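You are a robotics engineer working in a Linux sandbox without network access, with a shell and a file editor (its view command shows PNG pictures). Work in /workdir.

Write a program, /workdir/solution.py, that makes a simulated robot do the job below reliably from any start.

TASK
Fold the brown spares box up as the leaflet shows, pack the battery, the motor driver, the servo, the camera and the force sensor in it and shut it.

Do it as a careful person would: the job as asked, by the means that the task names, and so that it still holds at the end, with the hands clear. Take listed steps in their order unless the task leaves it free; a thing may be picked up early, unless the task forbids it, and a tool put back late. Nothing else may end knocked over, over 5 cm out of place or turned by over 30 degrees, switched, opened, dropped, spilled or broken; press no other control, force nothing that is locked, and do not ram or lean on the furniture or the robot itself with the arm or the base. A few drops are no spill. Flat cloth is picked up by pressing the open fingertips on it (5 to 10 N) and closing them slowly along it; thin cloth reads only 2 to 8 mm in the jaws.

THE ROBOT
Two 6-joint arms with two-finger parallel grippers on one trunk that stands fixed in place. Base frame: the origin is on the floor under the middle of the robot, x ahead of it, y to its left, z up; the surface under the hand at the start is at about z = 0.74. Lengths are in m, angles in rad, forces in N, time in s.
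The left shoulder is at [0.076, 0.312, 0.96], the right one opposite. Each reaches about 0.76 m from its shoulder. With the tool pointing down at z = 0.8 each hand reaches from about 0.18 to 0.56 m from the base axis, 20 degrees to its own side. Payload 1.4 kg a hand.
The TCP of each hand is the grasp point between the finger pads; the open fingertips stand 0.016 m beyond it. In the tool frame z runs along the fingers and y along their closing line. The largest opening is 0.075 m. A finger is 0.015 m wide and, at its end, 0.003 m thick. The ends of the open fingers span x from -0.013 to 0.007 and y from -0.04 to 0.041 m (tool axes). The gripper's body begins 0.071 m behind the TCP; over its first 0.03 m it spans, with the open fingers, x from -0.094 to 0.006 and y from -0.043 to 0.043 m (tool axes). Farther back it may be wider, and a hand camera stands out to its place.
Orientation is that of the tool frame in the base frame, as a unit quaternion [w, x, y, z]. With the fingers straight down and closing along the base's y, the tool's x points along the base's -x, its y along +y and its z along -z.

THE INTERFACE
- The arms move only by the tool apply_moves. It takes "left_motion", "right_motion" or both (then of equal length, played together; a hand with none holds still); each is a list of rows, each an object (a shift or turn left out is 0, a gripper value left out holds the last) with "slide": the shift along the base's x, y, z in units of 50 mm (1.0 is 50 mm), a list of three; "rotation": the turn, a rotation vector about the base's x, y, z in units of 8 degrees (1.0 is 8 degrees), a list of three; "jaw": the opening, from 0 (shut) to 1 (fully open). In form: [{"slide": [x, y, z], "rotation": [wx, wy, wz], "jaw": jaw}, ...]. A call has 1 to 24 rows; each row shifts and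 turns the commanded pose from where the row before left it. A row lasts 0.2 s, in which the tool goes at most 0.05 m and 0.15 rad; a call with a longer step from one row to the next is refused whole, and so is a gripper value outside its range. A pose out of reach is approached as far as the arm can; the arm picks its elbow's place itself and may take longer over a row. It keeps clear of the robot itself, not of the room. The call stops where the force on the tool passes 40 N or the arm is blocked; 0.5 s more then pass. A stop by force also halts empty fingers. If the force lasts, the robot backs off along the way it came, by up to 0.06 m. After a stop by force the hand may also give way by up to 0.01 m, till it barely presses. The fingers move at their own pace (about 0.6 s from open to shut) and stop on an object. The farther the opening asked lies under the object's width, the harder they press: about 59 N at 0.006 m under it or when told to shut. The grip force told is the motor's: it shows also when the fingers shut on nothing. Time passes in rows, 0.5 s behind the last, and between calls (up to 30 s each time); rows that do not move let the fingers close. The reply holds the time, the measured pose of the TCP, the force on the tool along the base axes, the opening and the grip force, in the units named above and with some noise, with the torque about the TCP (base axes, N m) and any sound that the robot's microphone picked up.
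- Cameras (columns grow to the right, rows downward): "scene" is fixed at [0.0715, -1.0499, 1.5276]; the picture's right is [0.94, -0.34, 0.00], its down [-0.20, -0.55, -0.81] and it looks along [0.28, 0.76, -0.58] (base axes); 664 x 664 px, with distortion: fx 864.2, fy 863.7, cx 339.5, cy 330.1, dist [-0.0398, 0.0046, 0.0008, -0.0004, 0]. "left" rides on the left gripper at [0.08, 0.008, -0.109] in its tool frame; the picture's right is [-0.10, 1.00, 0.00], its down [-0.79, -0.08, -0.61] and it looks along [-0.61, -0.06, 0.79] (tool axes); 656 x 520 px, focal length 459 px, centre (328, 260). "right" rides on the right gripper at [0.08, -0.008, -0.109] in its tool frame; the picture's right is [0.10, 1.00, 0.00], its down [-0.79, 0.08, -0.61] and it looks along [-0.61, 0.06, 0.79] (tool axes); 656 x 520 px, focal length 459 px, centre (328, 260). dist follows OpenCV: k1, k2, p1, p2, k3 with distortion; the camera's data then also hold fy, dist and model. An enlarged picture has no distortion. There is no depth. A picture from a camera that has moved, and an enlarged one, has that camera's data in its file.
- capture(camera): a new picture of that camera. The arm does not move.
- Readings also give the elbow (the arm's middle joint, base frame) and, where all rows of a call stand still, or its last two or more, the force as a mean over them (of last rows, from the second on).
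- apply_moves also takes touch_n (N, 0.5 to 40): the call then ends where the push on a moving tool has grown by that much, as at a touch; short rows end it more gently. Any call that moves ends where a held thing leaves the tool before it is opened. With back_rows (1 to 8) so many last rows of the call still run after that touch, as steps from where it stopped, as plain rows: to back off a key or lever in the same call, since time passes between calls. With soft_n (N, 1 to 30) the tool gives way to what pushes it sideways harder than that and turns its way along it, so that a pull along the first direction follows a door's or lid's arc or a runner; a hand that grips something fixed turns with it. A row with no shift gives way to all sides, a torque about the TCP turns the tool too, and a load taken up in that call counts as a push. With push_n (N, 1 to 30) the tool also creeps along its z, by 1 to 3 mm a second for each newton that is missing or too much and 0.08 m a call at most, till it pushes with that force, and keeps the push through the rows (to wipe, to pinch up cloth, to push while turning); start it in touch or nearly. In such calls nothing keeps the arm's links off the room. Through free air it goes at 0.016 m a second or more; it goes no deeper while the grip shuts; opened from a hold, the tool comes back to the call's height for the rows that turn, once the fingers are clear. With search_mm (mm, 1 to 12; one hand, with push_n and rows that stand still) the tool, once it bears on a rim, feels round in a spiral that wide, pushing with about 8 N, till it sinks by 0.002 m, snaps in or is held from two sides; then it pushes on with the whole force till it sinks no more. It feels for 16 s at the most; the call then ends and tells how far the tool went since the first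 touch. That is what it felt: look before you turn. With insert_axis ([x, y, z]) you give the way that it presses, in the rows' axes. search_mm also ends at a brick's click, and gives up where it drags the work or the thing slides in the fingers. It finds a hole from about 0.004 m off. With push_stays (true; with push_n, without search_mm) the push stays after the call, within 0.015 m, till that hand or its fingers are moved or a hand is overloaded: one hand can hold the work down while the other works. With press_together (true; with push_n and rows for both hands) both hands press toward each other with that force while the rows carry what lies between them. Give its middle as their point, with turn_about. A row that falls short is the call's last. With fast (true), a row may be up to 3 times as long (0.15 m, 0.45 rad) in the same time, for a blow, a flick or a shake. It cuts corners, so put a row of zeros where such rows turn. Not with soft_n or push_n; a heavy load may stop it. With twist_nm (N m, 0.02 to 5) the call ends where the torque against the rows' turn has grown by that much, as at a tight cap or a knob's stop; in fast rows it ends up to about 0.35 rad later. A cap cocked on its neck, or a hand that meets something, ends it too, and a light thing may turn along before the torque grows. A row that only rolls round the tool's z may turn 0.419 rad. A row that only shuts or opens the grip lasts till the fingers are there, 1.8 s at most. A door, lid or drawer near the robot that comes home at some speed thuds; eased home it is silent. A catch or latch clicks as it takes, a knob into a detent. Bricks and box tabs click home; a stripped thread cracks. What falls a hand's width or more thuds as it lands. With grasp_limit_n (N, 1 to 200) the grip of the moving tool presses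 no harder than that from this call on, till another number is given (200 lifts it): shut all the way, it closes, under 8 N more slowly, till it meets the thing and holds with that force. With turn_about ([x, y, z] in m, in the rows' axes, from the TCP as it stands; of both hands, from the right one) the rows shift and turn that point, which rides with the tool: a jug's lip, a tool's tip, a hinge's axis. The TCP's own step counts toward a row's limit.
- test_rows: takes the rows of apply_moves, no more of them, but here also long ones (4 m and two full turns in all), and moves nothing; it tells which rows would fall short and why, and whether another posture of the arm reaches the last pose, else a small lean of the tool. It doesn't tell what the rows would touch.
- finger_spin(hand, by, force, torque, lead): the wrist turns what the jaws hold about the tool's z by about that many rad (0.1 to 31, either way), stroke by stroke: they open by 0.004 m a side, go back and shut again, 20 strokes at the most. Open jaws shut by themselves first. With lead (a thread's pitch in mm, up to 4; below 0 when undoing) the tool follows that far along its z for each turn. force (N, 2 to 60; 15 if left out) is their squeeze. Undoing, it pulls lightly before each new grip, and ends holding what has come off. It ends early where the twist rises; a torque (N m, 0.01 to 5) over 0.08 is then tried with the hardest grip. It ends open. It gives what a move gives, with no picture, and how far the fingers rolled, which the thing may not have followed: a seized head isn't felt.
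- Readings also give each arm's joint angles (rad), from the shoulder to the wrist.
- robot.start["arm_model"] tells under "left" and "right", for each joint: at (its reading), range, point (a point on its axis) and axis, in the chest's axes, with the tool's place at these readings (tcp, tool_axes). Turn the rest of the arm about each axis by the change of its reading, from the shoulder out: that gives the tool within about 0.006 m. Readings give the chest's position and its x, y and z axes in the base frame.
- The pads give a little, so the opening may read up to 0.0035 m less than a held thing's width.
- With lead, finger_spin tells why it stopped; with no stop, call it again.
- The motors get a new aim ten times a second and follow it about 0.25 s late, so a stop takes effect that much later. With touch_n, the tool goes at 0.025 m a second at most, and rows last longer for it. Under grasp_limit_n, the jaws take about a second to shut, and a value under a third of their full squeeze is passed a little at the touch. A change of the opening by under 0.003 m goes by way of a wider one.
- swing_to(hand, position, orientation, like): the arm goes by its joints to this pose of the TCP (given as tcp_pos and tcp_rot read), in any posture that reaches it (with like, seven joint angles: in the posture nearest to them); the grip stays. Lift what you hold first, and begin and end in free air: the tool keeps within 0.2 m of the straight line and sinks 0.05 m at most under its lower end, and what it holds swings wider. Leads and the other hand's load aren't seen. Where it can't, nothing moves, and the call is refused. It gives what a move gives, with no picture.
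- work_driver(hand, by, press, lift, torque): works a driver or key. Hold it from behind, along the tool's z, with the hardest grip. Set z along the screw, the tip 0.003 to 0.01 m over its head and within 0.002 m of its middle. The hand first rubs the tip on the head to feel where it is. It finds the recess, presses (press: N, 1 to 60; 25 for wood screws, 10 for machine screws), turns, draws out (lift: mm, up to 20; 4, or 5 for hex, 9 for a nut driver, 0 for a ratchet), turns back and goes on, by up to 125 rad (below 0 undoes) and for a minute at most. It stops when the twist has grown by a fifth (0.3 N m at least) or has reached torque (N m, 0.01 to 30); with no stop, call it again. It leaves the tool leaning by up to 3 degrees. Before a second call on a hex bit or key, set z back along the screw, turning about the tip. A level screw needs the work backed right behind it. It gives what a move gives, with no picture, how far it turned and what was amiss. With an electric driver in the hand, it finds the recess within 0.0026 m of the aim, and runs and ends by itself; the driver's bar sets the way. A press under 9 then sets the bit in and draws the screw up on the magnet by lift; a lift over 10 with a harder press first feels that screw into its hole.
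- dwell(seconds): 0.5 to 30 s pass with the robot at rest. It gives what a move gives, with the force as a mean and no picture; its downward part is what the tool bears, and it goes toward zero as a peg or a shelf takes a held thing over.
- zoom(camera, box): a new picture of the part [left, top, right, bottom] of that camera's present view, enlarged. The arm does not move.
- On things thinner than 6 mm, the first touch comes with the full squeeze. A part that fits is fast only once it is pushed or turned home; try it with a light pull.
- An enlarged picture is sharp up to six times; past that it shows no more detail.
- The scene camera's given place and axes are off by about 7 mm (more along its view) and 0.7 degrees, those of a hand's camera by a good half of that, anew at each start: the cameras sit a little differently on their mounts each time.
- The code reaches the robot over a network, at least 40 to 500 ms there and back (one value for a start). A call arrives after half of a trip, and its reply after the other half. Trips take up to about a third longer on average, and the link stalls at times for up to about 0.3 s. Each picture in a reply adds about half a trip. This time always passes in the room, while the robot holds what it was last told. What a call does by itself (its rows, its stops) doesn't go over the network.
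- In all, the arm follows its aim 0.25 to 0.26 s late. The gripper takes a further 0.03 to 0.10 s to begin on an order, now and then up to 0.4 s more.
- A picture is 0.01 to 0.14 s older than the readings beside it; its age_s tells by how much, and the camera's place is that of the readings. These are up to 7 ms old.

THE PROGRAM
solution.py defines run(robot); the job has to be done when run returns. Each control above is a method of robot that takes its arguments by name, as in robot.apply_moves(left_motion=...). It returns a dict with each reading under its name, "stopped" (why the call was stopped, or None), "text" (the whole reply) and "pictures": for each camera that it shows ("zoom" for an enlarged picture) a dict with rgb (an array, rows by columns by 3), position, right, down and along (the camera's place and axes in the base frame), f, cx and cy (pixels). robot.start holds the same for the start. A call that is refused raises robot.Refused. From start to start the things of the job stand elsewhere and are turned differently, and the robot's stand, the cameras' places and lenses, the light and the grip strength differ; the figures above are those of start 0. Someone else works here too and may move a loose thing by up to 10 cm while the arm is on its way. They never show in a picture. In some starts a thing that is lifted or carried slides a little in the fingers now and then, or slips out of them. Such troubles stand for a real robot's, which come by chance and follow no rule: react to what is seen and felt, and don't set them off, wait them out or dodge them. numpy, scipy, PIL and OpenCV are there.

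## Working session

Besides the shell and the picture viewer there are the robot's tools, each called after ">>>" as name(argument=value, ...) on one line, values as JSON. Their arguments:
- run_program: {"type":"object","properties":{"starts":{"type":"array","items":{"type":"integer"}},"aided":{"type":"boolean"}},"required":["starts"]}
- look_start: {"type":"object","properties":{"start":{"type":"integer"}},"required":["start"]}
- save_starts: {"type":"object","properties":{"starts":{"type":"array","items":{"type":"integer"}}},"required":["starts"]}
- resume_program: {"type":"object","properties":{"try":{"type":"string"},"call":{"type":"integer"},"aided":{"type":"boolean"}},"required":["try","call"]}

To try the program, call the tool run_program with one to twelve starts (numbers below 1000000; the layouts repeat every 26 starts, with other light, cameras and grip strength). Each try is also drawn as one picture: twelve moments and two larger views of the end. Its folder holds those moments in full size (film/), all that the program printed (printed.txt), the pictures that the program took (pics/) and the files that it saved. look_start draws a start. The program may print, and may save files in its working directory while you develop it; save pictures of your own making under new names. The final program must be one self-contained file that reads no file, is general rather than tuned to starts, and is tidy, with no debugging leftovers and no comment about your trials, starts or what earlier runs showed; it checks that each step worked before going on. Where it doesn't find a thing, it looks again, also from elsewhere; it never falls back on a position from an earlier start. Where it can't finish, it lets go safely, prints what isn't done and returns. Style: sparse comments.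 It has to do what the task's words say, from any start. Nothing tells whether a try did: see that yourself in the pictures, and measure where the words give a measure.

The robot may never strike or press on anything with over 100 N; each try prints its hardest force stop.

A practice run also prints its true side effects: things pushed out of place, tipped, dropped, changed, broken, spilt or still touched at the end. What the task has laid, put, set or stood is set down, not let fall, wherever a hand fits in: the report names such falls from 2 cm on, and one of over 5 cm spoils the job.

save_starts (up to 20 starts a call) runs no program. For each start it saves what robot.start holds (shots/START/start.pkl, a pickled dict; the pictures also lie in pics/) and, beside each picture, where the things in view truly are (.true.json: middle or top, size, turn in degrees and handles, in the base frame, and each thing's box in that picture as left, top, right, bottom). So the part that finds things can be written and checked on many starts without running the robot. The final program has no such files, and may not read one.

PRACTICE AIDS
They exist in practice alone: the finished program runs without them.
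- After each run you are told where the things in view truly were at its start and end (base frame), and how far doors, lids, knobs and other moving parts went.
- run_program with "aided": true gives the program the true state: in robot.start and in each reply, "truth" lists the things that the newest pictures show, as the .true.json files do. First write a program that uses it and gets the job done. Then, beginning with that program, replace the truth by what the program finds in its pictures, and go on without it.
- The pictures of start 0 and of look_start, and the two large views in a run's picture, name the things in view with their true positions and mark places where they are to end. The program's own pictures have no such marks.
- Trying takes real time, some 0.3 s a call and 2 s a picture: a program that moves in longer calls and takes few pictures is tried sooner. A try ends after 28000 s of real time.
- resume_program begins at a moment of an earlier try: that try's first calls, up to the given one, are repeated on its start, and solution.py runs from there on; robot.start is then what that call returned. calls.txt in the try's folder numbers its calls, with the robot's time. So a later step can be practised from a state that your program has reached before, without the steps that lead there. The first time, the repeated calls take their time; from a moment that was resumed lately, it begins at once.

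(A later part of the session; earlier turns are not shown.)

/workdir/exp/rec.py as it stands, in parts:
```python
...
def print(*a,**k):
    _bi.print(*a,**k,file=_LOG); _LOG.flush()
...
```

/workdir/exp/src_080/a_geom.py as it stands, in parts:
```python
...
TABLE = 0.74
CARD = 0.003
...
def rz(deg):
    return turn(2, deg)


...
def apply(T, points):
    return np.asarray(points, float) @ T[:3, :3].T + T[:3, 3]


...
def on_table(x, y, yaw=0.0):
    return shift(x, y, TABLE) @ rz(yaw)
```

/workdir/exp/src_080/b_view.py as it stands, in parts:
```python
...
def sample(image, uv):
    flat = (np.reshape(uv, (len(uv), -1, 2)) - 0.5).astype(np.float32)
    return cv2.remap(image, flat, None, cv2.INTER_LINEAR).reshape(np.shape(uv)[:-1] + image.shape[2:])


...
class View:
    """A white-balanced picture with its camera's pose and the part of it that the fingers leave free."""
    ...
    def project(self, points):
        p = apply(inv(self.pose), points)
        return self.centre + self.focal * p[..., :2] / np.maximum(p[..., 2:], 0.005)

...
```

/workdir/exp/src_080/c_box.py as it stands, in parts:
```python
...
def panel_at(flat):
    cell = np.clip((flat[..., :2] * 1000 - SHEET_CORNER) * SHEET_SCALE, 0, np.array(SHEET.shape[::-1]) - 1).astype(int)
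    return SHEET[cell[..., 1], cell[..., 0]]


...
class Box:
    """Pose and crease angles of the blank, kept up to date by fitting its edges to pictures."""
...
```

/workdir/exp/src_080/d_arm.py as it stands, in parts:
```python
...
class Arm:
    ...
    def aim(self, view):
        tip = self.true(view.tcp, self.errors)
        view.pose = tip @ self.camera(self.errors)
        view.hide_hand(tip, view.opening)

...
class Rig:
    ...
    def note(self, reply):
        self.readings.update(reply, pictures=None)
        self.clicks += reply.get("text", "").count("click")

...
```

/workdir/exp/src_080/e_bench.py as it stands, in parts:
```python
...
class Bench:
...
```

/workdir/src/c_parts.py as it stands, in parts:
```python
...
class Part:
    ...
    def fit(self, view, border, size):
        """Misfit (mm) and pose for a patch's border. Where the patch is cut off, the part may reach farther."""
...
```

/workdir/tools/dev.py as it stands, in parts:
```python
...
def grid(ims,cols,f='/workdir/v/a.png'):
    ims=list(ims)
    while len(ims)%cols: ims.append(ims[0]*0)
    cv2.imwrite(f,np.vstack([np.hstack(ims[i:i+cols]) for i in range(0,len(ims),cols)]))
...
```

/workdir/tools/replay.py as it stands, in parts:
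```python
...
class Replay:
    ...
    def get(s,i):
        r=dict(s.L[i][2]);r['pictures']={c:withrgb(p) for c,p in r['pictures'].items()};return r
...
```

```bash
cd /workdir && cat src/e_bench.py src/b_view.py && cat tools/replay.py && cat mk
```

```text
# The bench: what is where, how to get about without touching it, and how to look at it.

BODY = np.array([(-1, -0.4, 0.8), (0.173, 0.4, 0.873)])
LOOKOUTS = [(0.27, 0.3, 0, 0), (0.37, 0.28, -65, 0), (0.42, 0.28, 0, 24), (0.36, 0.28, 80, 0), (0.24, 0.3, 100, 12),
            (0.47, 0.28, 80, 12), (0.47, 0.28, 0, 24), (0.47, 0.2, 0, 24), (0.36, 0.28, -100, 0), (0.24, 0.3, -60, 24)]
PART_GRIP = 30


def off_block(balls, block):
    outside = np.maximum(block[0] - balls[:, :3], balls[:, :3] - block[1])
    return (np.linalg.norm(np.maximum(outside, 0), axis=1) + np.minimum(outside.max(1), 0) - balls[:, 3]).min()


def as_balls(points, radius):
    return np.insert(np.reshape(points, (-1, 3)), 3, radius, axis=1)


def tilted(pose, toward, deg):
    """The pose with the hand leaning about the tip toward a heading."""
    return frame((rz(toward) @ ry(deg) @ rz(-toward) @ pose)[:3, :3], pose[:3, 3])


def height(pose):
    return (pose[2, 3] - TABLE) * 1000


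class Sighting:
    """What a fitted view tells about its arm's errors."""

    def __init__(self, view, box):
        self.arm, self.tcp, self.opening, self.covariance = view.arm, view.tcp, view.opening, view.covariance
        self.centre, self.focal, self.in_box = view.centre, view.focal, inv(box.pose) @ view.pose
        self.tips = [view.fingertip(guess) if view.opening > 45 else None for guess in self.arm.tip_pixels(view, self.arm.errors)]


class Bench:
    def __init__(self, robot):
        self.rig = Rig(robot)
        self.left, self.right = self.arms = self.rig.arms
        self.parts = [kind(name) for name, kind in KINDS.items()]
        self.box, self.edge, self.lost, self.blocks, self.alarms = None, None, False, [], []

    def clearance(self, arm, pose, opening=None, cloud=None, other=True):
        balls = arm.balls(pose, opening)
        believed = arm.balls(arm.believed(pose), opening)
        gaps = [off_block(believed, BODY), *(off_block(balls, block) for block in self.blocks)]
        gaps += [apart(balls, part.balls()) for part in self.parts if part.lying]
        gaps += [z - radius - TABLE for _, _, z, radius in balls[balls[:, 3] > 0.016]]
        if cloud is not None:
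            gaps += [apart(balls, as_balls(cloud, 0.003))]
        if other:
            mate = self.rig.other(arm)
            gaps += [apart(believed, mate.balls(mate.believed(mate.goal))) - 0.02]
        return min(gaps)

    def standing(self, later=()):
        cloud = np.unique(np.r_[self.box.cloud(), self.box.cloud(later)], axis=0)
        return np.r_[cloud[cloud[:, 2] > TABLE + 0.008], [(0, 0, 0)]]

    def possible(self, arm, pose, opening, other=True, cloud=None):
        other = other and self.rig.other(arm).push.any()
        return arm.slack(pose) > 1.5 and self.clearance(arm, pose, opening, cloud, other) > 0.003

    def over_bench(self, pose, opening):
        return pose[0, 3] - abs(pose[0, 1]) * opening / 2000 > self.edge + 0.025

    def within_reach(self, arm, pose):
        shoulder = atand(0.3 * arm.side - pose[1, 3], 0.06 - pose[0, 3])
        leans = [tilted(pose, shoulder, lean) for lean in (0, 8, 16, -8, 24, -16, 32, 40, 50, 60, 75)]
        return max(leans, key=lambda leaning: min(arm.slack(leaning), 2))

    def route(self, arm, goal):
        """The lowest way to the goal that keeps clear, and by how much it fails to. Near its ends it may be as tight as they are."""
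        cloud = self.box.cloud() if self.box else None
        tight = [(end, self.clearance(arm, end, cloud=cloud) - 0.002) for end in (arm.goal, goal)]

        def lack(pose):
            wanted = min(0.014, *(room + 0.06 * np.linalg.norm(gap(end, pose) * (1, 1, 1, 0.1, 0.1, 0.1)) for end, room in tight))
            return max(0, wanted - self.clearance(arm, pose, cloud=cloud))

        routes = []
        detours = ((0, 0, False), (0, 0, True), (60, 0, False), (-20, 100, True), (50, 100, False))
        for (ahead, aside, straight), floor in itertools.product(detours, (0, 50, 80, 110, 150, 200, 250)):
            ends = [arm.posture(self.within_reach(arm, mm(ahead, aside * arm.side, max(0, floor - height(pose))) @ pose))
                    for pose in (arm.goal, goal)]
            way = np.array([arm.placed(q) for q in np.linspace(*ends, 2 + int(np.abs(ends[1] - ends[0]).max() / 6))])
            if straight:
                way[:, :3, 3] = np.linspace(way[0, :3, 3], way[-1, :3, 3], len(way))
            way = [*way, goal]
            checked = way + [blend(arm.goal, way[0], 0.5), blend(way[-2], goal, 0.5)]
            routes.append((max(map(lack, checked)), way))
            if routes[-1][0] < 0.001:
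                break
        return min(routes, key=lambda route: route[0])

    def travel(self, arm, goal, *later):
        """Queues the way to the goal. The other hand first makes room for it and for the later poses."""
        lack, way = self.route(arm, goal)
        mate = self.rig.other(arm)
        if not mate.push.any() and min(apart(arm.balls(pose), mate.balls(mate.goal)) for pose in (*way, *later)) < 0.06:
            self.park(mate).go()
            lack, way = self.route(arm, goal)
        if lack > 0.012:
            raise OutOfReach(f"no clear way for the {arm.name} hand")
        return arm.to(*way, speed=0.23)

    def park(self, arm):
        places = [on_table(0.3, y * arm.side) @ mm(z=z) @ DOWN for y, z in ((0.37, 200), (0.35, 260))]
        place = max(places, key=lambda pose: min(0.01, self.clearance(arm, pose, other=False)))
        return arm.to(*self.route(arm, self.within_reach(arm, place))[1], speed=0.23)

    def glance(self, arm):
        """Ends the queued motion, takes a picture and notes the parts that it shows."""
        self.rig.play()
        arm.resync()
        view = arm.view()
        view.parts = []
        for part in self.parts:
            misfit, pose, size = part.sought(view)
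            if misfit < 1.9 and part not in (self.left.load, self.right.load):
                part.pose, part.size, part.lying = pose, size, True
                view.parts.append(part)
        for balls in [part.balls() for part in self.parts if part.lying] + [arm.cargo(arm.pose)]:
            view.hide(balls)
        return view

    def look(self, arm, spread=0.012, swing=4, least=0.52):
        """Also updates the box and the hand's place from the picture."""
        view = self.glance(arm)
        self.lost = not self.box.track(view, spread, swing, least)
        if not self.lost:
            arm.trust(view)
        return view

    def confirm(self, arm):
        """Looks just before a touch and gives the step up if the box is not where it was planned for."""
        before = self.box.pose
        # Being back at the place of an alarm means that the box had not moved and that the view from here is poor.
        poor = any(np.linalg.norm(gap(place, arm.goal)[:3]) < 0.012 for place in self.alarms)
        self.look(arm, least=0.35 if poor else 0.52)
        moved = gap(before, self.box.pose)
        if self.lost or np.linalg.norm(moved[:3]) > 0.018 or abs(moved[5]) > 0.1:
            self.lost, self.alarms = True, [*self.alarms[-2:], arm.goal]
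            raise Stopped("the box has moved")

    def vantage(self, arm, point, above, tried, across):
        """Cost and pose of the handiest new place from which the hand's camera shows the point, not looking across."""
        shoulder, now = atand(0.3 * arm.side - point[1], 0.06 - point[0]), arm.posture(arm.goal)
        poses = [(lean, tilted(shift(*point), shoulder, lean) @ rz(yaw) @ mm(-0.9 * above, 0, above) @ DOWN)
                 for yaw in range(0, 360, 20) for lean in (0, 12, 24, 36)]
        costs = [lean + np.abs(arm.posture(pose) - now).max() / 3 + 60 * abs(pose[:3, 0] @ across)
                 + sum(80 * max(0, pose[:3, 0] @ old[:3, 0]) ** 3 for old in tried) for lean, pose in poses]
        cloud = self.box.cloud()
        for i in np.argsort(costs):
            if height(poses[i][1]) > 45 and self.possible(arm, poses[i][1], 75, cloud=cloud + (0, 0, 0.012)):
                return costs[i], poses[i][1]
        return np.inf, None

    def face(self, point, above, tried, across=(0, 0, 0)):
        """Brings a free hand's camera to bear on the point, from another side than those tried."""
        offers = [(*self.vantage(arm, point, above, tried, across), arm) for arm in self.arms if not arm.load]
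        _, pose, arm = min(offers, key=lambda offer: offer[0] + 100 * offer[2].push.any())
        if pose is None:
            raise Failed("no camera can be brought there")
        tried.append(pose)
        self.let_go(arm)
        return self.travel(arm, pose).jaw(75, 1)

    def let_go(self, arm):
        if arm.push.any():
            arm.to(mm(z=40) @ arm.goal).go()

    def measured(self, name="base"):
        """The angle of a crease, after as many looks as it takes to see it."""
        box, tried = self.box, []
        while self.lost or name in box.unseen and len(tried) < 5:
            if len(tried) == 7:
                raise Failed("the box is not to be seen")
            if len(tried) >= 2 and name in box.unseen:
                box.doubt[name] = 30
            if self.lost:
                self.find_again(self.face(box.middle("base"), 130, tried), 0.52 - 0.03 * max(0, len(tried) - 2))
            else:
                self.look(self.face(box.middle(name), 75, tried, across=box.hinge(name)[:3, 0] * ("ear" not in name)))
        box.unseen.discard(name)
        return box.angle[name]

    def find_again(self, arm, least):
        view = self.look(arm, 0.03, 8, least)
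        if self.lost:
            scene = View(self.rig.robot.capture(camera="scene")["pictures"]["scene"])
            scene.hide(np.concatenate([hand.balls(hand.pose) for hand in self.arms]) + (0, 0, 0, 0.01))
            self.box.place_roughly([view, view, scene])
            self.lost = not self.box.track(view, 0.04, 8, 0.62)

    def way_apart(self, arm):
        """A step in mm away from the other arm, if that is close."""
        mine, theirs = (hand.balls(hand.read() @ TIP) for hand in (arm, self.rig.other(arm)))
        room, step = min(((np.linalg.norm(a[:3] - b[:3]) - a[3] - b[3], a[:3] - b[:3]) for a in mine for b in theirs), key=lambda pair: pair[0])
        return (15 * unit(step) + (0, 5 * arm.side, 0)) * (room < 0.015)

    def back_off(self):
        self.lost = True
        for attempt in range(4):
            ways = {arm: self.way_apart(arm) * (1 + attempt) for arm in self.arms}
            for arm in self.arms:
                rise = max((80 if arm.load else 120) - height(arm.goal), 25 * (height(arm.goal) < 125)) * (attempt != 2)
                arm.jaw(0 if arm.load else arm.width + 12, 1).to(self.within_reach(arm, mm(*ways[arm][:2], rise) @ arm.goal), speed=0.1)
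            with contextlib.suppress(Stopped):
                self.rig.play()
                if attempt != 2:
                    break
        for arm in self.arms:
            arm.resync()
            if arm.load and arm.width < 12:
                arm.load.pose, arm.load = on_table(*arm.pose[:2, 3]), None
            arm.wait(1).go(grasp_limit_n=PART_GRIP if arm.load else 200)

    def overlook(self, x, y, yaw, lean):
        for arm in self.arms:
            pose = tilted(on_table(x, y * arm.side, yaw * arm.side) @ mm(z=215) @ DOWN, 180, lean)
            lack, way = self.route(arm.jaw(0 if arm.load else 75), self.within_reach(arm, pose))
            if lack < 0.01 and self.possible(arm, way[-1], 75):
                arm.to(*way, speed=0.23)
        return [self.glance(arm) for arm in self.arms]

    def search(self, parts):
        for lookout in LOOKOUTS[2:] + LOOKOUTS[:2]:
            if not all(part.lying for part in parts):
                self.overlook(*lookout)
        for part in parts:
            if not part.lying:
                raise Failed(f"the {part.name} is not to be seen")

    def survey(self):
        views = [View(self.rig.robot.start["pictures"]["scene"]), *self.overlook(*LOOKOUTS[0])]
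        for lookout in LOOKOUTS[1:]:
            views += self.overlook(*lookout)
            score, pose = find_blank(views)
            if score > 0.5:
                break
        else:
            raise Failed("the blank is not to be seen")
        self.box = Box(pose)
        x, y, _ = apply(pose, (0, 0.07, 0))
        for ahead, z, yaw, lean, opening in ((-0.06, 90, 0, -10, 75), (0, 120, 75, 12, 52), (0, 110, -75, -5, 75)):
            for arm in self.arms:
                place = on_table(np.clip(x, 0.39, 0.45) + ahead, np.clip(y, -0.05, 0.08) + 0.15 * arm.side - 0.03 * sind(yaw))
                arm.jaw(opening).to(self.within_reach(arm, place @ mm(z=z) @ rx(lean) @ rz(yaw) @ DOWN), speed=0.23)
            views += [self.glance(arm) for arm in self.arms]
        self.calibrate(views[1:])
        for part in self.parts:
            part.pose = None
            misfit, pose, size = min((part.sought(view) for view in views[1:]), key=lambda match: match[0])
            part.lying = misfit < 1.9
            if part.lying:
                part.pose, part.size = pose, size
        self.search(self.parts)
        nearest = min(part.pose[0, 3] for part in self.parts)
        self.edge = near_edge(views[1:], min(nearest - 0.01, x)) or min(nearest - 0.04, self.box.cloud()[:, 0].min() + 0.025)

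    def calibrate(self, views):
        for spread, swing, camera, reaches in ((0.06, 12, (0.015, 4), (25, 25, 15, 10, 6, 4, 3, 3)),
                                               (0.02, 3, (0.015, 4), (15, 10, 6, 4, 3, 3))):
            pose, good = self.box.pose, []
            for view in views:
                self.box.pose = pose
                view.arm.aim(view)
                self.box.fit(view, spread, swing, camera, reaches)
                due, found = self.box.fit(view, 1e-4, 0.01, camera, (3,))
                if found.sum() > max(60, 0.8 * due.sum()):
                    good.append(Sighting(view, self.box))
            if min(sum(view.arm is arm for view in good) for arm in self.arms) < 1:
                raise Failed("the blank's edges are not to be seen")
            self.box.pose = self.rig.calibrate(pose, good)
        for view in views:
            view.free[3:-3, 3:-3] = True
            view.arm.aim(view)


# Pictures

FINGER = np.array([(7, 0, 1), (7, 3, 1), (-6, 0, 1), (-6, 3, 1), (7, 22, -55), (7, 22, -95), (7, 0, -95), (-62, 0, -95)])


def sample(image, uv):
    flat = (np.reshape(uv, (len(uv), -1, 2)) - 0.5).astype(np.float32)
    return cv2.remap(image, flat, None, cv2.INTER_LINEAR).reshape(np.shape(uv)[:-1] + image.shape[2:])


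def blur(image, sigma):
    return cv2.GaussianBlur(image.astype(np.float32), (0, 0), sigma)


def grow(mask, radius):
    disc = cv2.getStructuringElement(cv2.MORPH_ELLIPSE, (2 * abs(radius) + 1,) * 2)
    return (cv2.dilate if radius > 0 else cv2.erode)(mask.astype(np.uint8), disc) > 0


class View:
    """A white-balanced picture with its camera's pose and the part of it that the fingers leave free."""

    def __init__(self, picture):
        rgb = np.ascontiguousarray(picture["rgb"], np.uint8)
        self.focal = np.array([picture["f"], picture.get("fy", picture["f"])], float)
        self.centre = np.array([picture["cx"], picture["cy"]], float)
        if picture.get("dist") is not None:
            lens = np.r_[np.c_[np.diag(self.focal), self.centre], [[0, 0, 1]]]
            rgb = cv2.undistort(rgb, lens, np.array(picture["dist"], float))
        u, _, v = np.linalg.svd(np.c_[picture["right"], picture["down"], picture["along"]])
        self.pose = frame(u @ v, picture["position"])
        rgb = blur(rgb, 0.8) + 1
        level = rgb.mean(2)
        grey = (np.ptp(rgb, axis=2) < 0.2 * level) & (level > 70) & (level < 245)
        cast = np.median(rgb[grey] / level[grey, None], axis=0) if grey.sum() > 2000 else 1
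        self.rgb = (rgb / cast).astype(np.float32)
        red, green, blue = np.moveaxis(self.rgb, 2, 0)
        self.level = self.rgb.mean(2)
        self.warmth = red - blue
        self.hue = (green - blue) / np.maximum(self.warmth, 1)
        self.tint = self.warmth / self.level
        self.brown = (self.tint > 0.25) & (self.tint < 0.95) & (self.hue > 0.35) & (self.hue < 0.76) & (self.warmth > 14)
        self.free = np.zeros(level.shape, bool)
        self.free[3:-3, 3:-3] = True

    def project(self, points):
        p = apply(inv(self.pose), points)
        return self.centre + self.focal * p[..., :2] / np.maximum(p[..., 2:], 0.005)

    def on_plane(self, uv, z):
        rays = np.insert((uv - self.centre) / self.focal, 2, 1, axis=-1) @ self.pose[:3, :3].T
        return self.pose[:3, 3] + rays * (z - self.pose[2, 3]) / np.minimum(rays[..., 2:], -0.05)

    def shows(self, uv):
        return sample(self.free.astype(np.float32), uv) > 0.99

    def outline(self, points, hull=True):
        corners = np.clip((self.project(points) - 0.5) * 8, -1e6, 1e6).astype(np.int32)
        return cv2.fillPoly(np.zeros(self.free.shape, np.uint8), [cv2.convexHull(corners) if hull else corners], 1, shift=3) > 0

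    def hide_hand(self, tip, opening):
        for side in (1, -1):
            finger = (FINGER + (0, opening / 2, 0)) * (1, side, 1) / 1000
            self.free &= ~grow(self.outline(apply(tip, finger)), 5)
        body = np.array(list(itertools.product((-95, 12), (-90, 90), (-80, -120)))) / 1000
        self.free &= ~self.outline(apply(tip, body))

    def hide(self, balls):
        covered = np.zeros(self.free.shape, np.uint8)
        for ball, depth in zip(balls, apply(inv(self.pose), balls[:, :3])[:, 2]):
            pixel = self.project(ball[:3])
            if depth > 0.03 and np.abs(pixel).max() < 3000:
                cv2.circle(covered, tuple(map(int, pixel)), int(self.focal[0] * (1.2 * ball[3] + 0.003) / depth), 1, -1)
        self.free &= covered == 0

    def fingertip(self, guess):
        """Pixel of the fingertip near the guess, or None where its ground is not plain and light."""
        left, top = int(guess[0]) - 45, int(guess[1]) - 45
        red = cv2.resize(self.rgb[top:top + 100, left:left + 90, 0], None, fx=4, fy=4, interpolation=cv2.INTER_CUBIC)
        dark, light = np.percentile(red[-40:], 10), np.percentile(red[:160], 30)
        _, parts = cv2.connectedComponents((red < (dark + light) / 2).astype(np.uint8))
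        if light < 1.6 * dark or not parts[-1].any():
            return None
        finger = parts == np.argmax(np.bincount(parts[-1])[1:]) + 1
        widths = finger.sum(1) / 4
        row = np.argmax(widths >= 2.5)
        if not 4 < row < 315 or not 23 < widths[row + 80] < 33 or not 8 < widths[row + 24] < 16:
            return None
        return np.array([left + (np.nonzero(finger[row:row + 8])[1].mean() + 0.5) / 4, top + row / 4])



def near_edge(views, farthest):
    """The x at which the bench begins: the line along which the pictures turn from dark to light, if there is one."""
    xs, scores = np.arange(0.16, farthest, 0.002), []
    for skew in (-0.04, -0.02, 0, 0.02, 0.04):
        grid = np.array([[(x + skew * y, y, TABLE) for y in np.arange(-0.3, 0.45, 0.01)] for x in xs])
        votes, seen = 0, 30
        for view in views:
            near, far = (view.project(grid + (side, 0, 0)) for side in (-0.005, 0.005))
            plain = view.shows(near) & view.shows(far) & (np.abs([sample(view.tint, uv) for uv in (near, far)]).max(0) < 0.2)
            votes += (plain & (sample(view.level, far) > 1.1 * sample(view.level, near))).sum(1)
            seen += plain.sum(1)
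        scores.append(np.convolve(votes / seen, np.ones(3) / 3, "same"))
    return xs[np.argmax(np.max(scores, axis=0))] if np.max(scores) > 0.35 else None


from dev import *
class Replay:
    class Refused(Exception): pass
    def __init__(s,d):
        s.L=loaddir(d);s.i=0;s.start=s.get(0)
    def get(s,i):
        r=dict(s.L[i][2]);r['pictures']={c:withrgb(p) for c,p in r['pictures'].items()};return r
    def __getattr__(s,name):
        def f(**kw):
            if s.L[s.i+1][0]!=name:
                if name=='apply_moves': return s.get(max(j for j in range(s.i+1) if s.L[j][0]==name))
                while s.L[s.i+1][0]!=name: s.i+=1
            s.i+=1;return s.get(s.i)
        return f
def viewat(run,n):
    from st import state
    b=state(run,n);R=Replay('runs/'+run);R.i=n-1;b.rig.robot=R
    return b,getattr(b,R.L[n][1]['camera']).view()
#!/bin/bash
# mk NAME [RUNDIRPREFIX:CALL ...]
cat src/[a-y]_*.py exp/$1.py exp/rec.py > solution.py
shift
[ -n "$1" ] && python3 - "$@" <<'P' >> solution.py
import pickle,glob,base64,sys
out=[]
for a in sys.argv[1:]:
    r,c=a.split(':');c=int(c);d=glob.glob(f'runs/{r}')[0]
    S=pickle.load(open(d+'/states.pkl','rb'));L=pickle.load(open(d+'/log.pkl','rb'))
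    out.append((a,c,base64.b64encode(S[c])))
print('_SAVED=',out)
P
python3 -m py_compile solution.py
```

```bash
cd /workdir && cat src/d_arm.py exp/main.py exp/rec.py; cat tools/dev.py tools/st.py; ls runs | tail -45
```

```text
# The arms. Poses are those of the fingertips' middle, with the tool's axes.

DOWN = ry(180)
TIP, RAIL = mm(z=16), mm(-87, 0, -72)
LOW = np.array([-148, -88, 28, -88, -88, -118])
HIGH = np.array([148, 118, 175, 88, 88, 118])
STIFFNESS = np.array([250, 230, 190, 19, 19, 11])
SAG = np.array([0.04, 0.1, 0.3])
# Spread of the errors: joint zeros, shoulder place, camera place and turn, sag.
SPREAD = np.r_[[2.0] * 6, [0.008] * 3, [0.004] * 3, [0.008] * 3, 0.7 * SAG]
# Balls (x, y, z, radius) that cover a finger and the rest of the hand.
FINGER_BALLS = np.array([(0, 2, -6, 6), (2, 4, -16, 7), (-13, 2, -16, 6), (0, 6, -30, 9), (-14, 3, -30, 7), (-27, 2, -30, 6), (-2, 9, -46, 12),
                         (-22, 5, -46, 9), (-41, 2, -46, 8), (-4, 11, -68, 15), (-32, 6, -68, 14), (-62, 3, -68, 12)])
HAND_BALLS = np.array([(-20, 25, -105, 25), (-20, -25, -105, 25), (-68, 25, -105, 25), (-68, -25, -105, 25),
                       (-87, 36, -94, 11), (-87, -36, -94, 11), (-44, 0, -145, 33), (-44, 0, -185, 38),
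                       (40, 0, -130, 10), (88, 0, -135, 18)])


class Stopped(Failed):
    pass


class OutOfReach(Failed):
    pass


def links(side, q):
    shoulder = shift(0.06, 0.3 * side, 0.96) @ rz(q[0]) @ shift(0.02) @ ry(q[1])
    elbow = shoulder @ shift(z=0.264) @ ry(q[2] - 90)
    wrist = elbow @ shift(0.245, 0, 0.06) @ ry(q[3])
    cross = wrist @ shift(0.074) @ rz(-q[4])
    return np.array([shoulder, elbow, wrist, cross, cross @ rx(q[5]) @ shift(0.1663, 0, -0.044) @ ry(90)])


def joints(side, tcp):
    w = apply(tcp, (-0.044, 0, -0.1663)) - (0.06, 0.3 * side, 0.96)
    q0 = atand(w[1], w[0])
    local = rz(-q0) @ tcp
    z = local[:3, 2]
    pitch, q4 = atand(-z[2], z[0]), -atand(z[1], np.hypot(z[0], z[2]))
    y = (rz(q4) @ ry(-pitch) @ local)[:3, 1]
    r, h = np.hypot(w[0], w[1]) - 0.02 - 0.074 * cosd(pitch), w[2] + 0.074 * sind(pitch)
    a, b, d = 0.264, np.hypot(0.245, 0.06), np.hypot(r, h)
    q1 = atand(r, h) - np.degrees(np.arccos(np.clip((a * a + d * d - b * b) / (2 * a * d), -1, 1)))
    bend = np.degrees(np.arccos(np.clip((d * d - a * a - b * b) / (2 * a * b), -1, 1)))
    q2 = bend + atand(0.06, 0.245)
    return np.array([q0, q1, q2, pitch - q1 - q2 + 90, q4, atand(y[2], y[1])])


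def sag_torques(side, q):
    r = links(side, np.r_[0, q[1:]])[:, 0, 3]
    places = np.array([(r[0] + r[1]) / 2, (r[1] + r[2]) / 2, r[3] + 0.45 * (r[3] - r[2])])
    return np.array([np.array([12.8, 8.8, 13.9])[i:] @ (places[i:] - r[i]) for i in range(3)])


def apart(balls, others):
    distance = np.linalg.norm(balls[:, None, :3] - others[None, :, :3], axis=2)
    return (distance - balls[:, None, 3] - others[None, :, 3]).min()


class Arm:
    def __init__(self, rig, name):
        self.rig, self.name, self.side = rig, name, 1 if name == "left" else -1
        self.errors, self.bias = np.zeros(len(SPREAD)), np.zeros(3)
        self.load = self.hold = None
        self.mount = inv(self.read()) @ View(rig.robot.start["pictures"][name]).pose
        self.opening = min(75.0, self.width)
        self.restart()

    def restart(self):
        self.sent, self.goal, self.push, self.contact, self.rows = self.read(), self.pose, np.zeros(3), TIP, []

    def resync(self):
        """At rest in free air the reading tells where the command stands, which a stop may have shifted."""
        lag = np.linalg.norm(gap(self.sent, self.read()) * (1, 1, 1, 0.1, 0.1, 0.1))
        if not self.push.any() and np.linalg.norm(self.force) < 12:
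            self.sent = blend(self.sent, self.read(), 1 if lag > 0.009 else 0.15)

    def read(self):
        w, *v = self.rig.readings[f"{self.name}_tcp_rot"]
        return frame(expm(unit(v) * 2 * np.arctan2(np.linalg.norm(v), w)), self.rig.readings[f"{self.name}_tcp_pos"])

    @property
    def pose(self):
        return shift(*self.bias) @ self.true(self.read(), self.errors)

    @property
    def width(self):
        return self.rig.readings[f"{self.name}_grip_width"] * 1000

    @property
    def force(self):
        return np.array(self.rig.readings[f"{self.name}_ft_force"])

    def drift(self, q, errors):
        return errors[:6] + np.r_[0, (SAG + errors[15:]) * sag_torques(self.side, q), 0, 0]

    def true(self, tcp, errors):
        q = joints(self.side, tcp)
        return shift(*errors[6:9]) @ links(self.side, q + self.drift(q, errors))[-1] @ TIP

    def camera(self, errors):
        return inv(TIP) @ nudged(self.mount, errors[9:15])

    def posture(self, pose):
        q = joints(self.side, shift(*-self.errors[6:9] - self.bias) @ pose @ inv(TIP))
        return q - self.drift(q, self.errors)

    def placed(self, q):
        return shift(*self.errors[6:9] + self.bias) @ links(self.side, q + self.drift(q, self.errors))[-1] @ TIP

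    def believed(self, pose):
        return links(self.side, self.posture(pose))[-1] @ TIP

    def slack(self, pose):
        q = self.posture(pose)
        return min((q - LOW).min(), (HIGH - q).min(), (q[2] - LOW[2] - 5) / 2)

    def cargo(self, pose):
        return self.load.balls(pose @ inv(self.hold.frame())) if self.load else np.zeros((0, 4))

    def balls(self, pose, opening=None):
        finger = FINGER_BALLS + (0, (self.opening if opening is None else opening) / 2, 0, 0)
        hand = np.r_[finger, finger * (1, -1, 1, 1), HAND_BALLS] / 1000
        _, elbow, wrist, _, _ = links(self.side, joints(self.side, pose @ inv(TIP)))
        forearm = np.r_[np.linspace(wrist[:3, 3], elbow[:3, 3], 5), [apply(wrist, (0.07, 0, 0.06))]]
        return np.r_[self.cargo(pose), np.c_[apply(pose, hand[:, :3]), hand[:, 3]], np.c_[forearm, [0.042] * 6]]

    def order(self, pose, push):
        """The command that takes the tip to the pose and makes the soft joints push at the point of contact."""
        q = self.posture(pose)
        if push.any():
            tips = np.array([(links(self.side, q + step)[-1] @ self.contact)[:3, 3] for step in np.r_[[[0] * 6], np.eye(6) / 100]])
            q = q + np.degrees((tips[1:] - tips[0]) / np.radians(0.01) @ push / STIFFNESS)
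        q[1] -= max(0, LOW[2] - q[2]) / 2
        return links(self.side, np.clip(q, LOW, HIGH))[-1]

    def to(self, *poses, speed=0.17, push=(0, 0, 0)):
        """Queues an eased motion through the poses; the push (N) builds up on the way to the first."""
        poses = [self.goal, *poses]
        pushes = np.r_[[self.push], np.broadcast_to(push, (len(poses) - 1, 3))]
        steps = np.array([gap(a, b) for a, b in zip(poses, poses[1:])])
        changes = [steps[:, :3] / speed, steps[:, 3:] / 0.66, np.diff(pushes, axis=0) / 60]
        times = np.r_[0, np.cumsum(np.linalg.norm(changes, axis=2).max(0) + 1e-6)]
        pace = np.convolve(np.ones(int(np.ceil(times[-1] / ROW))), np.ones(1 + int(speed / 0.05)))
        for place in np.interp(np.cumsum(pace) / pace.sum() * times[-1], times, np.arange(len(poses))):
            i = min(int(place), len(steps) - 1)
            s = place - i
            self.rows.append((nudged(poses[i], s * steps[i]), (1 - s) * pushes[i] + s * pushes[i + 1], self.opening))
        self.goal, self.push = poses[-1], pushes[-1]
        return self

    def step(self, pose):
        self.goal = pose
        return self.wait(1)

    def land(self, pose):
        return self.to(mm(z=8) @ pose, speed=0.14).to(pose, speed=0.021)

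    def press(self, newtons):
        return self.to(self.goal, speed=0.05, push=(0, 0, -newtons))

    def jaw(self, opening, rows=0):
        self.opening = float(np.clip(opening, 0, 75))
        return self.wait(rows)

    def wait(self, rows):
        self.rows += [(self.goal, self.push, self.opening)] * rows
        return self

    def go(self, **options):
        self.rig.play(**options)
        return self

    def take(self, count):
        rows = []
        for pose, push, opening in self.rows[:count]:
            step = gap(self.sent, self.order(pose, push))
            step /= max(1, np.linalg.norm(step[:3]) / 0.049, np.linalg.norm(step[3:]) / 0.148)
            self.sent = nudged(self.sent, step)
            rows.append({"slide": (step[:3] / 0.05).tolist(), "rotation": (np.degrees(step[3:]) / 8).tolist(), "jaw": opening / 75})
        return rows

    def view(self):
        view = View(self.rig.robot.capture(camera=self.name)["pictures"][self.name])
        view.arm, view.tcp, view.opening = self, view.pose @ inv(self.mount), self.width
        self.aim(view)
        mate = self.rig.other(self)
        view.hide(mate.balls(mate.pose))
        return view

    def aim(self, view):
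        tip = self.true(view.tcp, self.errors)
        view.pose = tip @ self.camera(self.errors)
        view.hide_hand(tip, view.opening)

    def trust(self, view):
        """Takes over where the fitted view says the tip is."""
        bias = gap(self.true(view.tcp, self.errors), view.pose @ inv(self.camera(self.errors)))[:3]
        self.goal, self.bias = shift(*bias - self.bias) @ self.goal, bias

    def tip_pixels(self, view, errors):
        tips = apply(inv(self.camera(errors)), [(0.006, s * (view.opening / 2000 + 0.0019), 0) for s in (-1, 1)])
        return view.centre + view.focal * tips[:, :2] / tips[:, 2:]


class Rig:
    def __init__(self, robot):
        self.robot, self.readings, self.clicks = robot, {}, 0
        self.note(robot.start)
        self.left, self.right = self.arms = Arm(self, "left"), Arm(self, "right")

    def other(self, arm):
        return self.left if arm is self.right else self.right

    def note(self, reply):
        self.readings.update(reply, pictures=None)
        self.clicks += reply.get("text", "").count("click")

    def play(self, **options):
        """Runs what both arms have queued. Card easing in the jaws stops a call, too, but not the motion."""
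        arms = [arm for arm in self.arms if arm.rows or arm.push.any()]
        left = max((len(arm.rows) for arm in arms), default=0)
        for arm in arms:
            arm.wait(left - len(arm.rows))
        while left:
            count = int(np.ceil(left / np.ceil(left / 24)))
            reply = self.robot.apply_moves(**{f"{arm.name}_motion": arm.take(count) for arm in arms}, **options)
            self.note(reply)
            trouble = reply["stopped"] or "hand out of reach" in reply["text"] and "an arm fell short"
            eased = re.search(r"row (\d+).*held thing left", reply["text"])
            if trouble and (self.left.load or self.right.load or not eased):
                for arm in self.arms:
                    arm.restart()
                raise Stopped(trouble)
            count = max(1, int(eased[1])) if eased else count
            left -= count
            for arm in self.arms:
                arm.rows, arm.sent = arm.rows[count:], arm.read() if eased else arm.sent

    def rest(self, seconds):
        self.note(self.robot.dwell(seconds=seconds))

    def calibrate(self, pose, views):
        """Fits the arms' errors to views fitted to the blank at that pose, and returns the corrected pose."""
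        noise = np.diag(np.r_[[0.0006] * 3, [0.002] * 3] ** 2)
        whiten = [np.linalg.inv(np.linalg.cholesky(view.covariance[:6, :6] + noise)) for view in views]

        def unpacked(x):
            return dict(zip(self.arms, x[:-3].reshape(2, -1) * SPREAD)), shift(*x[-3:-1] / 20) @ pose @ rz(10 * x[-1])

        def misses(x):
            errors, box = unpacked(x)
            result = []
            for view, weights in zip(views, whiten):
                arm = view.arm
                result += [*weights @ gap(arm.true(view.tcp, errors[arm]) @ arm.camera(errors[arm]), box @ view.in_box)]
                for seen, due in zip(view.tips, arm.tip_pixels(view, errors[arm])):
                    result += [] if seen is None else [*(seen - due) / 0.7]
            return np.r_[x, 2.5 * np.arcsinh(np.array(result) / 2.5)]

        guess = np.r_[self.left.errors / SPREAD, self.right.errors / SPREAD, np.zeros(3)]
        errors, box = unpacked(least_squares(misses, guess, method="lm", ftol=1e-3).x)
        for arm in self.arms:
            arm.errors, arm.bias = errors[arm], np.zeros(3)
            arm.goal = arm.true(arm.sent, arm.errors)
        return box


WATCH=0
TMAX=1280
def tell(b,arm,stance,name,tag):
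    R=b.rig.robot;r=b.rig.readings;H=inv(stance.hinge);P=H@arm.pose;F=H[:3,:3]@arm.force;G=H@arm.goal
    if not hasattr(R,'ang'): return
    roll=atand(P[0,2],-P[2,2]);hx=P[0,3]*1e3+arm.width/2*cosd(roll);hz=P[2,3]*1e3+arm.width/2*sind(roll)
    bx=(H[:3,:3]@np.array(R.box['centre']))[0]*1e3 if R.box else 0
    if tag in('land','bite'): b.bx0=bx
    a='/'.join(f"{R.ang.get(n,0):.0f}{'' if n in R.fresh else '?'}" for n in (FRONT if name in FRONT else [name]))
    print(f"Q {tag} a={a} r{roll:.0f} w{arm.width:.0f} F{F[0]:.0f},{F[2]:.0f} toe{hx:.0f},{hz:.0f} d{(P-G)[0,3]*1e3:.0f},{(P-G)[2,3]*1e3:.0f} box{bx-b.bx0:.0f}")


import pickle as _pk, builtins as _bi, traceback as _tb
np.set_printoptions(precision=2,suppress=True,linewidth=200)
_LOG=open('log.txt','w')
def print(*a,**k):
    _bi.print(*a,**k,file=_LOG); _LOG.flush()
def _f(v): return ','.join(f'{x:.0f}' for x in v)
def _tn(n): return n[17:].replace('lid wing','wing').replace('lid flap','flap')
def _ab(n): return n if ' ' not in n else ''.join(w[0] for w in n.split())
class Rec:
    def __init__(s,robot):
        s._r=robot; s.start=robot.start; s.Refused=robot.Refused; s.log=[]; s.n=0; s.ang={}; s.shown={}; s.box=None; s._add('start',{},robot.start)
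    def _add(s,name,kw,r):
        d={k:v for k,v in r.items() if k!='pictures'}
        d['pictures']={c:{k:v for k,v in p.items() if k!='rgb'} for c,p in r.get('pictures',{}).items()}
        s.log.append((name,kw,d)); s.reply=r
        s.fresh=[_tn(t['name']) for t in r.get('truth',[])]
        for t in r.get('truth',[]):
            if 'now' in t and t['name'].startswith('brown'): s.ang[_tn(t['name'])]=t['now']
            if t['name']=='brown spares box': s.box=t
        if name in('apply_moves','dwell'):
            ex=[l for l in r['text'].split('\n') if not l.startswith(('left_','right_','chest','t:','left joints','right joints','stops so far'))]
            if ex: print('   !!',s.n,ex)
    def news(s):
        o=[f"box {_f(np.r_[np.array(s.box['centre'][:2])*1e3,s.box['yaw']])}"+(f"/tilt{s.box['tilt']}" if s.box['tilt'] else '')] if s.box else []
        for k,v in s.ang.items():
            if abs(v-s.shown.get(k,0))>0.9: s.shown[k]=v;o.append(f'{_ab(k)}={v:.0f}')
        return ' '.join(o)
    def __getattr__(s,name):
        f=getattr(s._r,name)
        def g(**kw):
            r=f(**kw); s.n+=1; s._add(name,kw,r); return r
        return g
_play=Rig.play
def _p(s,**k):
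    arms=[a for a in s.arms if a.rows]
    try: _play(s,**k)
    finally:
        B=inv(_BOX[0].pose) if _BOX else np.eye(4)
        print(f"#{s.robot.n} t{s.readings['t']:.0f}",*[f"{a.name[0]} {_f((B@a.goal)[:3,3]*1e3)} d {_f((B@a.pose-B@a.goal)[:3,3]*1e3)} F {_f(B[:3,:3]@a.force)} w{a.width:.1f}"+(f' LIM{a.slack(a.goal):.0f}' if a.slack(a.goal)<0 else '') for a in arms],'|',s.robot.news())
        if _BENCH:
            f=_io.BytesIO();_P(f).dump(_BENCH[0]);_STATES[s.robot.n]=f.getvalue()
Rig.play=_p
import io as _io, base64 as _b64
_STATES={};_BENCH=[]
class _P(_pk.Pickler):
    def persistent_id(s,o):
        if isinstance(o,Rec): return 'robot'
        if isinstance(o,type) and globals().get(o.__name__) is o and o.__module__==Rig.__module__: return o.__name__
class _U(_pk.Unpickler):
    def persistent_load(s,k): return _ROB[0] if k=='robot' else globals()[k]
_binit=Bench.__init__
def _bi2(s,r): _binit(s,r);_BENCH[:]=[s]
Bench.__init__=_bi2
def resumed(robot):
    global TAG
    B=[(a,c,_U(_io.BytesIO(_b64.b64decode(s))).load()) for a,c,s in _SAVED]
    TAG,c,b=min(B,key=lambda e:sum(np.abs(np.subtract(e[2].rig.readings[k],robot.start[k])).sum() for k in('left_tcp_pos','right_tcp_pos')))
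    _BENCH[:]=[b];_BOX[:]=[b.box];robot.n=c;b.rig.readings=dict(robot.start);print('resumed',TAG)
    return b
_FITS=[];_BOX=[];_ROB=[]
_fit=Box.fit
def _ft(s,view,*a,**k):
    un=[n for n in NAMES if s.doubt[n]>2.5]; p0=view.pose
    pre=(s.pose,dict(s.angle),dict(s.doubt))
    due,found=_fit(s,view,*a,**k);_BOX[:]=[s];R=_ROB[0]
    if len(a)<3:
        _FITS.append(dict(n=R.n,i=len(R.log)-1,pre=pre,cam0=p0,args=a,post=(s.pose,dict(s.angle),dict(s.doubt)),cam=view.pose,free=np.packbits(view.free),truth=dict(R.ang),fresh=R.fresh,box=R.box))
    if len(a)<3: print(f"  #{R.n} fit {found.sum():.0f}/{due.sum():.0f} box {_f(s.pose[:2,3]*1e3)},{heading(s.pose):.1f} cam {_f(gap(p0,view.pose)*1e3)}",*[f"{_ab(n)}={s.angle[n]:.0f}~{s.doubt[n]:.0f}"+(f"({R.ang[n]:.0f})" if n in R.fresh else '') for n in NAMES[1:] if n in un or n in R.fresh and not (s.locked and n in FRONT) and abs(s.angle[n]-R.ang[n])>4])
    return due,found
Box.fit=_ft
_conf=Bench.confirm
def _cf(s,arm):
    _conf(s,arm)
Bench.confirm=_cf
_run=run
def run(robot):
    R=Rec(robot);_ROB[:]=[R]
    try: _run(R)
    except Exception:
        print(_tb.format_exc())
    finally: _pk.dump(R.log,open('log.pkl','wb'));_pk.dump(_STATES,open('states.pkl','wb'));_pk.dump(_FITS,open('fits.pkl','wb'))
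_play2=Rig.play
def _p2(s,**k):
    if s.readings['t']>globals().get('TMAX',1e9): raise SystemError('time cap')
    _play2(s,**k)
Rig.play=_p2
import sys; sys.path.insert(0,'/workdir/tools')
from util import *
exec(''.join(open(f).read() for f in sorted(glob.glob('/workdir/src/[a-z]_*.py'))))
exec(open('/workdir/exp/main.py').read())
def overlay(box,view,scale=1.0):
    im=cv2.resize(np.clip(view.rgb*np.where(view.free,1.15,0.7)[...,None],0,255).astype(np.uint8)[:,:,::-1],None,fx=scale,fy=scale).copy()
    o,p,uv,n,band,backed=box.edges(view)
    if len(o):
        c=box.contrast(view,uv,n,band,backed,2).max(1)
        for q,k,b in zip(uv,c,backed): cv2.circle(im,tuple(((q*scale-.5)*8).astype(int)),10,((0,255,0) if not b else (255,200,0)) if k>0.13 else (0,0,255),-1,cv2.LINE_AA,3)
    return im
def grid(ims,cols,f='/workdir/v/a.png'):
    ims=list(ims)
    while len(ims)%cols: ims.append(ims[0]*0)
    cv2.imwrite(f,np.vstack([np.hstack(ims[i:i+cols]) for i in range(0,len(ims),cols)]))
def tname(n): return n[17:].replace('lid wing','wing').replace('lid flap','flap')
def shot(s):
    st=pickle.load(open(f'/workdir/shots/{s}/start.pkl','rb'));T={}
    for f in glob.glob(f'/workdir/shots/{s}/pics/*.true.json'):
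        for t in json.load(open(f))['things']: T[t['name']]=t
    return st,T
def readpose(r,h):
    w=list(r[h+'_tcp_rot']);return frame(Rot.from_quat(w[1:]+w[:1]).as_matrix(),r[h+'_tcp_pos'])
def loaddir(d):
    log=pickle.load(open(d+'/log.pkl','rb'))
    files=sorted(glob.glob(d+'/pics/*.png'),key=lambda f:int(os.path.basename(f).split('_')[0]))
    k=len(log[0][2]['pictures'])
    for f in files[:k]: log[0][2]['pictures'][f.split('_')[-1][:-4]]['file']=f
    for name,kw,r in log[1:]:
        for c in r['pictures']:
            if k<len(files): r['pictures'][c]['file']=files[k]
            k+=1
    return log
class Replay:
    Refused=KeyError
    def __init__(s,d): s.log=loaddir(d);s.i=0;s.start=s.get(0)
    def get(s,i): r=dict(s.log[i][2]);r['pictures']={c:withrgb(p) for c,p in r['pictures'].items()};return r
    def __getattr__(s,n):
        def g(**k):
            s.i+=1
            while s.log[s.i][0]!=n: s.i+=1
            return s.get(s.i)
        return g
def loadset():
    S=pickle.load(open('/workdir/set.pkl','rb'))
    for s,D in sorted(S.items()):
        vs=[]
        for p,bx,pose,free,name in D['views']:
            v=View(withrgb(p));v.pose=pose;v.free=np.unpackbits(free).reshape(v.free.shape)>0;v.bx=bx;v.name=name;vs.append(v)
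        yield s,D['T'],D['box'],vs
PRY=[(21,22)];SOFT=[6]
def tell(*a): pass
from dev import *
import io,dev
class U(pickle.Unpickler):
    def persistent_load(s,k): return None if k=='robot' else getattr(dev,k)
def state(run,n):
    S=pickle.load(open(f'/workdir/runs/{run}/states.pkl','rb'));k=max(c for c in S if c<=n)
    return U(io.BytesIO(S[k])).load()
076_start6
076_start8
076_start9
077_start0
077_start1
077_start11
077_start2
077_start3
077_start5
077_start8
077_start9
078_start0
078_start1
078_start10
078_start11
078_start2
078_start3
078_start4
078_start5
078_start6
078_start7
078_start8
078_start9
079_start26
079_start27
079_start28
079_start29
079_start31
079_start33
079_start34
079_start36
079_start37
079_start38
080_start13
080_start14
080_start15
080_start16
080_start17
080_start18
080_start19
080_start20
080_start21
080_start22
080_start23
080_start24
```

```bash
cd /workdir && cat > tools/surv.py <<'E'
import sys
from replay import *
from replay import Replay as RP
def views_of(run):
    R=RP('runs/'+run)
    b=Bench(R)
    vs=[View(R.start['pictures']['scene'])]
    caps=[i for i,(n,k,r) in enumerate(R.L) if n=='capture']
    truth=None
    for n,k,r in R.L[:12]:
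        for t in r.get('truth',[]):
            if t['name']=='brown spares box' and truth is None: truth=t
    for i in caps[:4]:
        j=max(k for k in range(i) if R.L[k][0] in('apply_moves','start'))
        b.rig.note(R.get(j)); R.i=i-1
        arm=getattr(b,R.L[i][1]['camera']); vs.append(arm.view())
    return b,vs,truth
def scores(views):
    cell, half = 0.005, 75
    ground = np.stack(np.meshgrid(np.arange(-0.2, 1.15, cell), np.arange(-0.8, 0.8, cell), [TABLE + CARD]), axis=-1)[:, :, 0]
    votes = np.zeros(ground.shape[:2], np.float32)
    for view in views:
        bare = ~view.brown & (view.level > 90)
        votes += sample((view.free * (view.brown - 0.6 * bare)).astype(np.float32), view.project(ground))
    votes = np.clip(votes, -0.8, 1)
    steps = np.arange(-half, half + 1) * cell
    patch = np.stack(np.meshgrid(steps, steps, [0]), axis=-1)[:, :, 0]
    out=[]
    for yaw in range(-180, 180, 3):
        shape = (panel_at(apply(rz(-yaw), patch)) < 255).astype(np.float32)
        _, score, _, (column, row) = cv2.minMaxLoc(cv2.matchTemplate(votes, shape / shape.sum(), cv2.TM_CCORR))
        out.append((score,yaw,on_table(*ground[row + half, column + half, :2], yaw)))
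    return out,votes
if __name__=='__main__':
    ims=[]
    for run in sys.argv[1:]:
        b,vs,t=views_of(run)
        out,votes=scores(vs)
        A=max(out,key=lambda o:o[0]);B=max((o for o in out if abs((o[1]-A[1]+180)%360-180)>90),key=lambda o:o[0])
        s=f"{run} true {t['centre'][0]:.3f},{t['centre'][1]:.3f},{t['yaw']:.0f}"
        for c in (A,B):
            box=Box(c[2]);r=[]
            for v in vs[1:]:
                box.pose=c[2];v.arm.aim(v)
                box.fit(v,0.06,12,(0.015,4),(25,25,15,10,6,4,3,3))
                due,found=box.fit(v,1e-4,0.01,(0.015,4),(3,));r.append(f"{found.sum():.0f}/{due.sum():.0f}")
                v.arm.aim(v)
            s+=f" | {c[0]:.2f} {c[2][0,3]:.3f},{c[2][1,3]:.3f},{c[1]} "+' '.join(r)
        print(s,flush=True)
        ims.append(cv2.cvtColor(((votes+0.8)/1.8*255).astype(np.uint8),cv2.COLOR_GRAY2BGR))
    grid(ims,min(6,len(ims)))
E
./py tools/surv.py $(ls runs | grep "^080_\|^079_\|^078_start\(4\|6\|9\)$")
```

```text
078_start4 true 0.374,-0.024,1 | 0.86 0.370,-0.020,3 355/362 216/217 542/566 378/393 | 0.83 0.365,0.125,-174 75/352 68/179 160/522 117/346
078_start6 true 0.493,-0.056,5 | 0.94 0.485,-0.055,6 292/299 185/202 442/459 382/399 | 0.89 0.470,0.090,-174 109/334 107/228 123/466 138/337
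078_start9 true 0.382,0.043,6 | 0.89 0.370,0.050,6 385/415 171/179 494/524 273/307 | 0.84 0.360,0.190,-174 129/442 69/119 178/471 126/285
079_start26 true 0.412,-0.065,19 | 0.96 0.395,-0.065,18 255/261 238/242 483/517 417/452 | 0.90 0.350,0.070,-162 59/296 112/259 135/505 156/484
079_start27 true 0.545,0.104,17 | 0.90 0.545,0.105,15 434/454 70/86 462/484 207/232 | 0.88 0.505,0.245,-162 133/485 43/56 141/388 99/226
079_start28 true 0.471,-0.113,-18 | 0.89 0.460,-0.105,-18 276/303 331/346 392/430 517/532 | 0.85 0.505,0.030,162 48/193 92/334 112/477 142/567
079_start29 true 0.538,-0.122,37 | 0.95 0.525,-0.135,36 106/123 359/426 360/409 472/538 | 0.92 0.440,-0.015,-144 36/193 118/256 118/409 155/495
079_start31 true 0.417,0.040,-167 | 0.92 0.410,0.035,-168 253/262 353/362 432/450 455/504 | 0.89 0.440,-0.105,12 80/230 76/496 166/361 118/455
079_start33 true 0.429,-0.003,4 | 0.84 0.415,0.000,0 361/383 208/218 442/510 402/421 | 0.81 0.420,0.140,-180 111/460 55/128 106/463 170/333
079_start34 true 0.458,0.011,12 | 0.96 0.445,0.010,12 385/408 147/164 464/513 306/342 | 0.90 0.420,0.155,-168 122/449 41/90 112/528 133/287
079_start36 true 0.488,-0.067,-10 | 0.88 0.470,-0.070,-9 317/322 292/326 487/518 440/510 | 0.87 0.490,0.070,171 98/351 129/296 122/564 128/398
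079_start37 true 0.404,0.109,-8 | 0.92 0.395,0.105,-9 542/574 121/140 455/495 193/201 | 0.89 0.420,0.250,171 164/522 79/115 163/431 77/147
079_start38 true 0.377,0.036,21 | 0.84 0.370,0.040,21 320/339 187/196 488/525 332/374 | 0.80 0.320,0.165,-159 99/312 59/108 165/470 138/365
080_start13 true 0.413,-0.140,3 | 0.83 0.395,-0.135,3 186/192 416/447 337/354 469/510 | 0.79 0.390,0.015,-180 77/218 154/352 97/381 194/497
080_start14 true 0.439,0.014,-2 | 0.98 0.420,0.160,-180 78/425 64/133 138/507 142/314 | 0.97 0.420,0.010,0 366/380 192/201 442/487 345/390
080_start15 true 0.451,-0.120,11 | 0.94 0.445,-0.140,9 180/188 433/462 305/320 452/502 | 0.90 0.420,0.010,-171 62/197 165/376 136/391 207/472
080_start16 true 0.377,-0.073,23 | 0.94 0.380,-0.065,24 254/259 239/259 498/530 456/490 | 0.89 0.325,0.060,-156 73/228 124/299 127/495 195/485
080_start17 true 0.454,-0.093,33 | 0.96 0.445,-0.090,33 211/230 301/312 384/389 479/489 | 0.90 0.365,0.030,-147 90/276 106/344 129/460 169/500
080_start18 true 0.532,0.075,3 | 0.91 0.535,0.075,6 424/458 96/107 431/497 250/267 | 0.84 0.525,0.220,-177 133/437 30/87 139/473 84/260
080_start19 true 0.439,-0.128,-19 | 0.92 0.490,0.010,162 62/153 133/337 118/411 146/581 | 0.92 0.445,-0.130,-18 205/214 401/423 320/331 542/558
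080_start20 true 0.456,-0.011,8 | 0.91 0.455,-0.005,9 368/390 189/195 541/579 313/332 | 0.87 0.440,0.140,-171 106/431 73/173 138/532 104/263
080_start21 true 0.541,-0.190,8 | 0.93 0.530,-0.190,6 103/108 405/442 336/347 518/550 | 0.88 0.515,-0.050,-174 43/146 178/409 99/298 138/513
080_start22 true 0.506,-0.008,58 | 0.94 0.495,-0.015,57 163/167 138/150 467/501 326/368 | 0.89 0.375,0.065,-123 36/228 88/202 113/525 105/291
080_start23 true 0.489,-0.053,-5 | 0.97 0.490,-0.050,-3 281/307 238/278 457/489 433/502 | 0.94 0.495,0.085,177 103/384 127/272 123/506 183/521
080_start24 true 0.393,-0.016,30 | 0.97 0.400,0.000,33 200/224 154/164 467/528 372/399 | 0.91 0.320,0.120,-147 67/239 62/102 138/492 120/347
```

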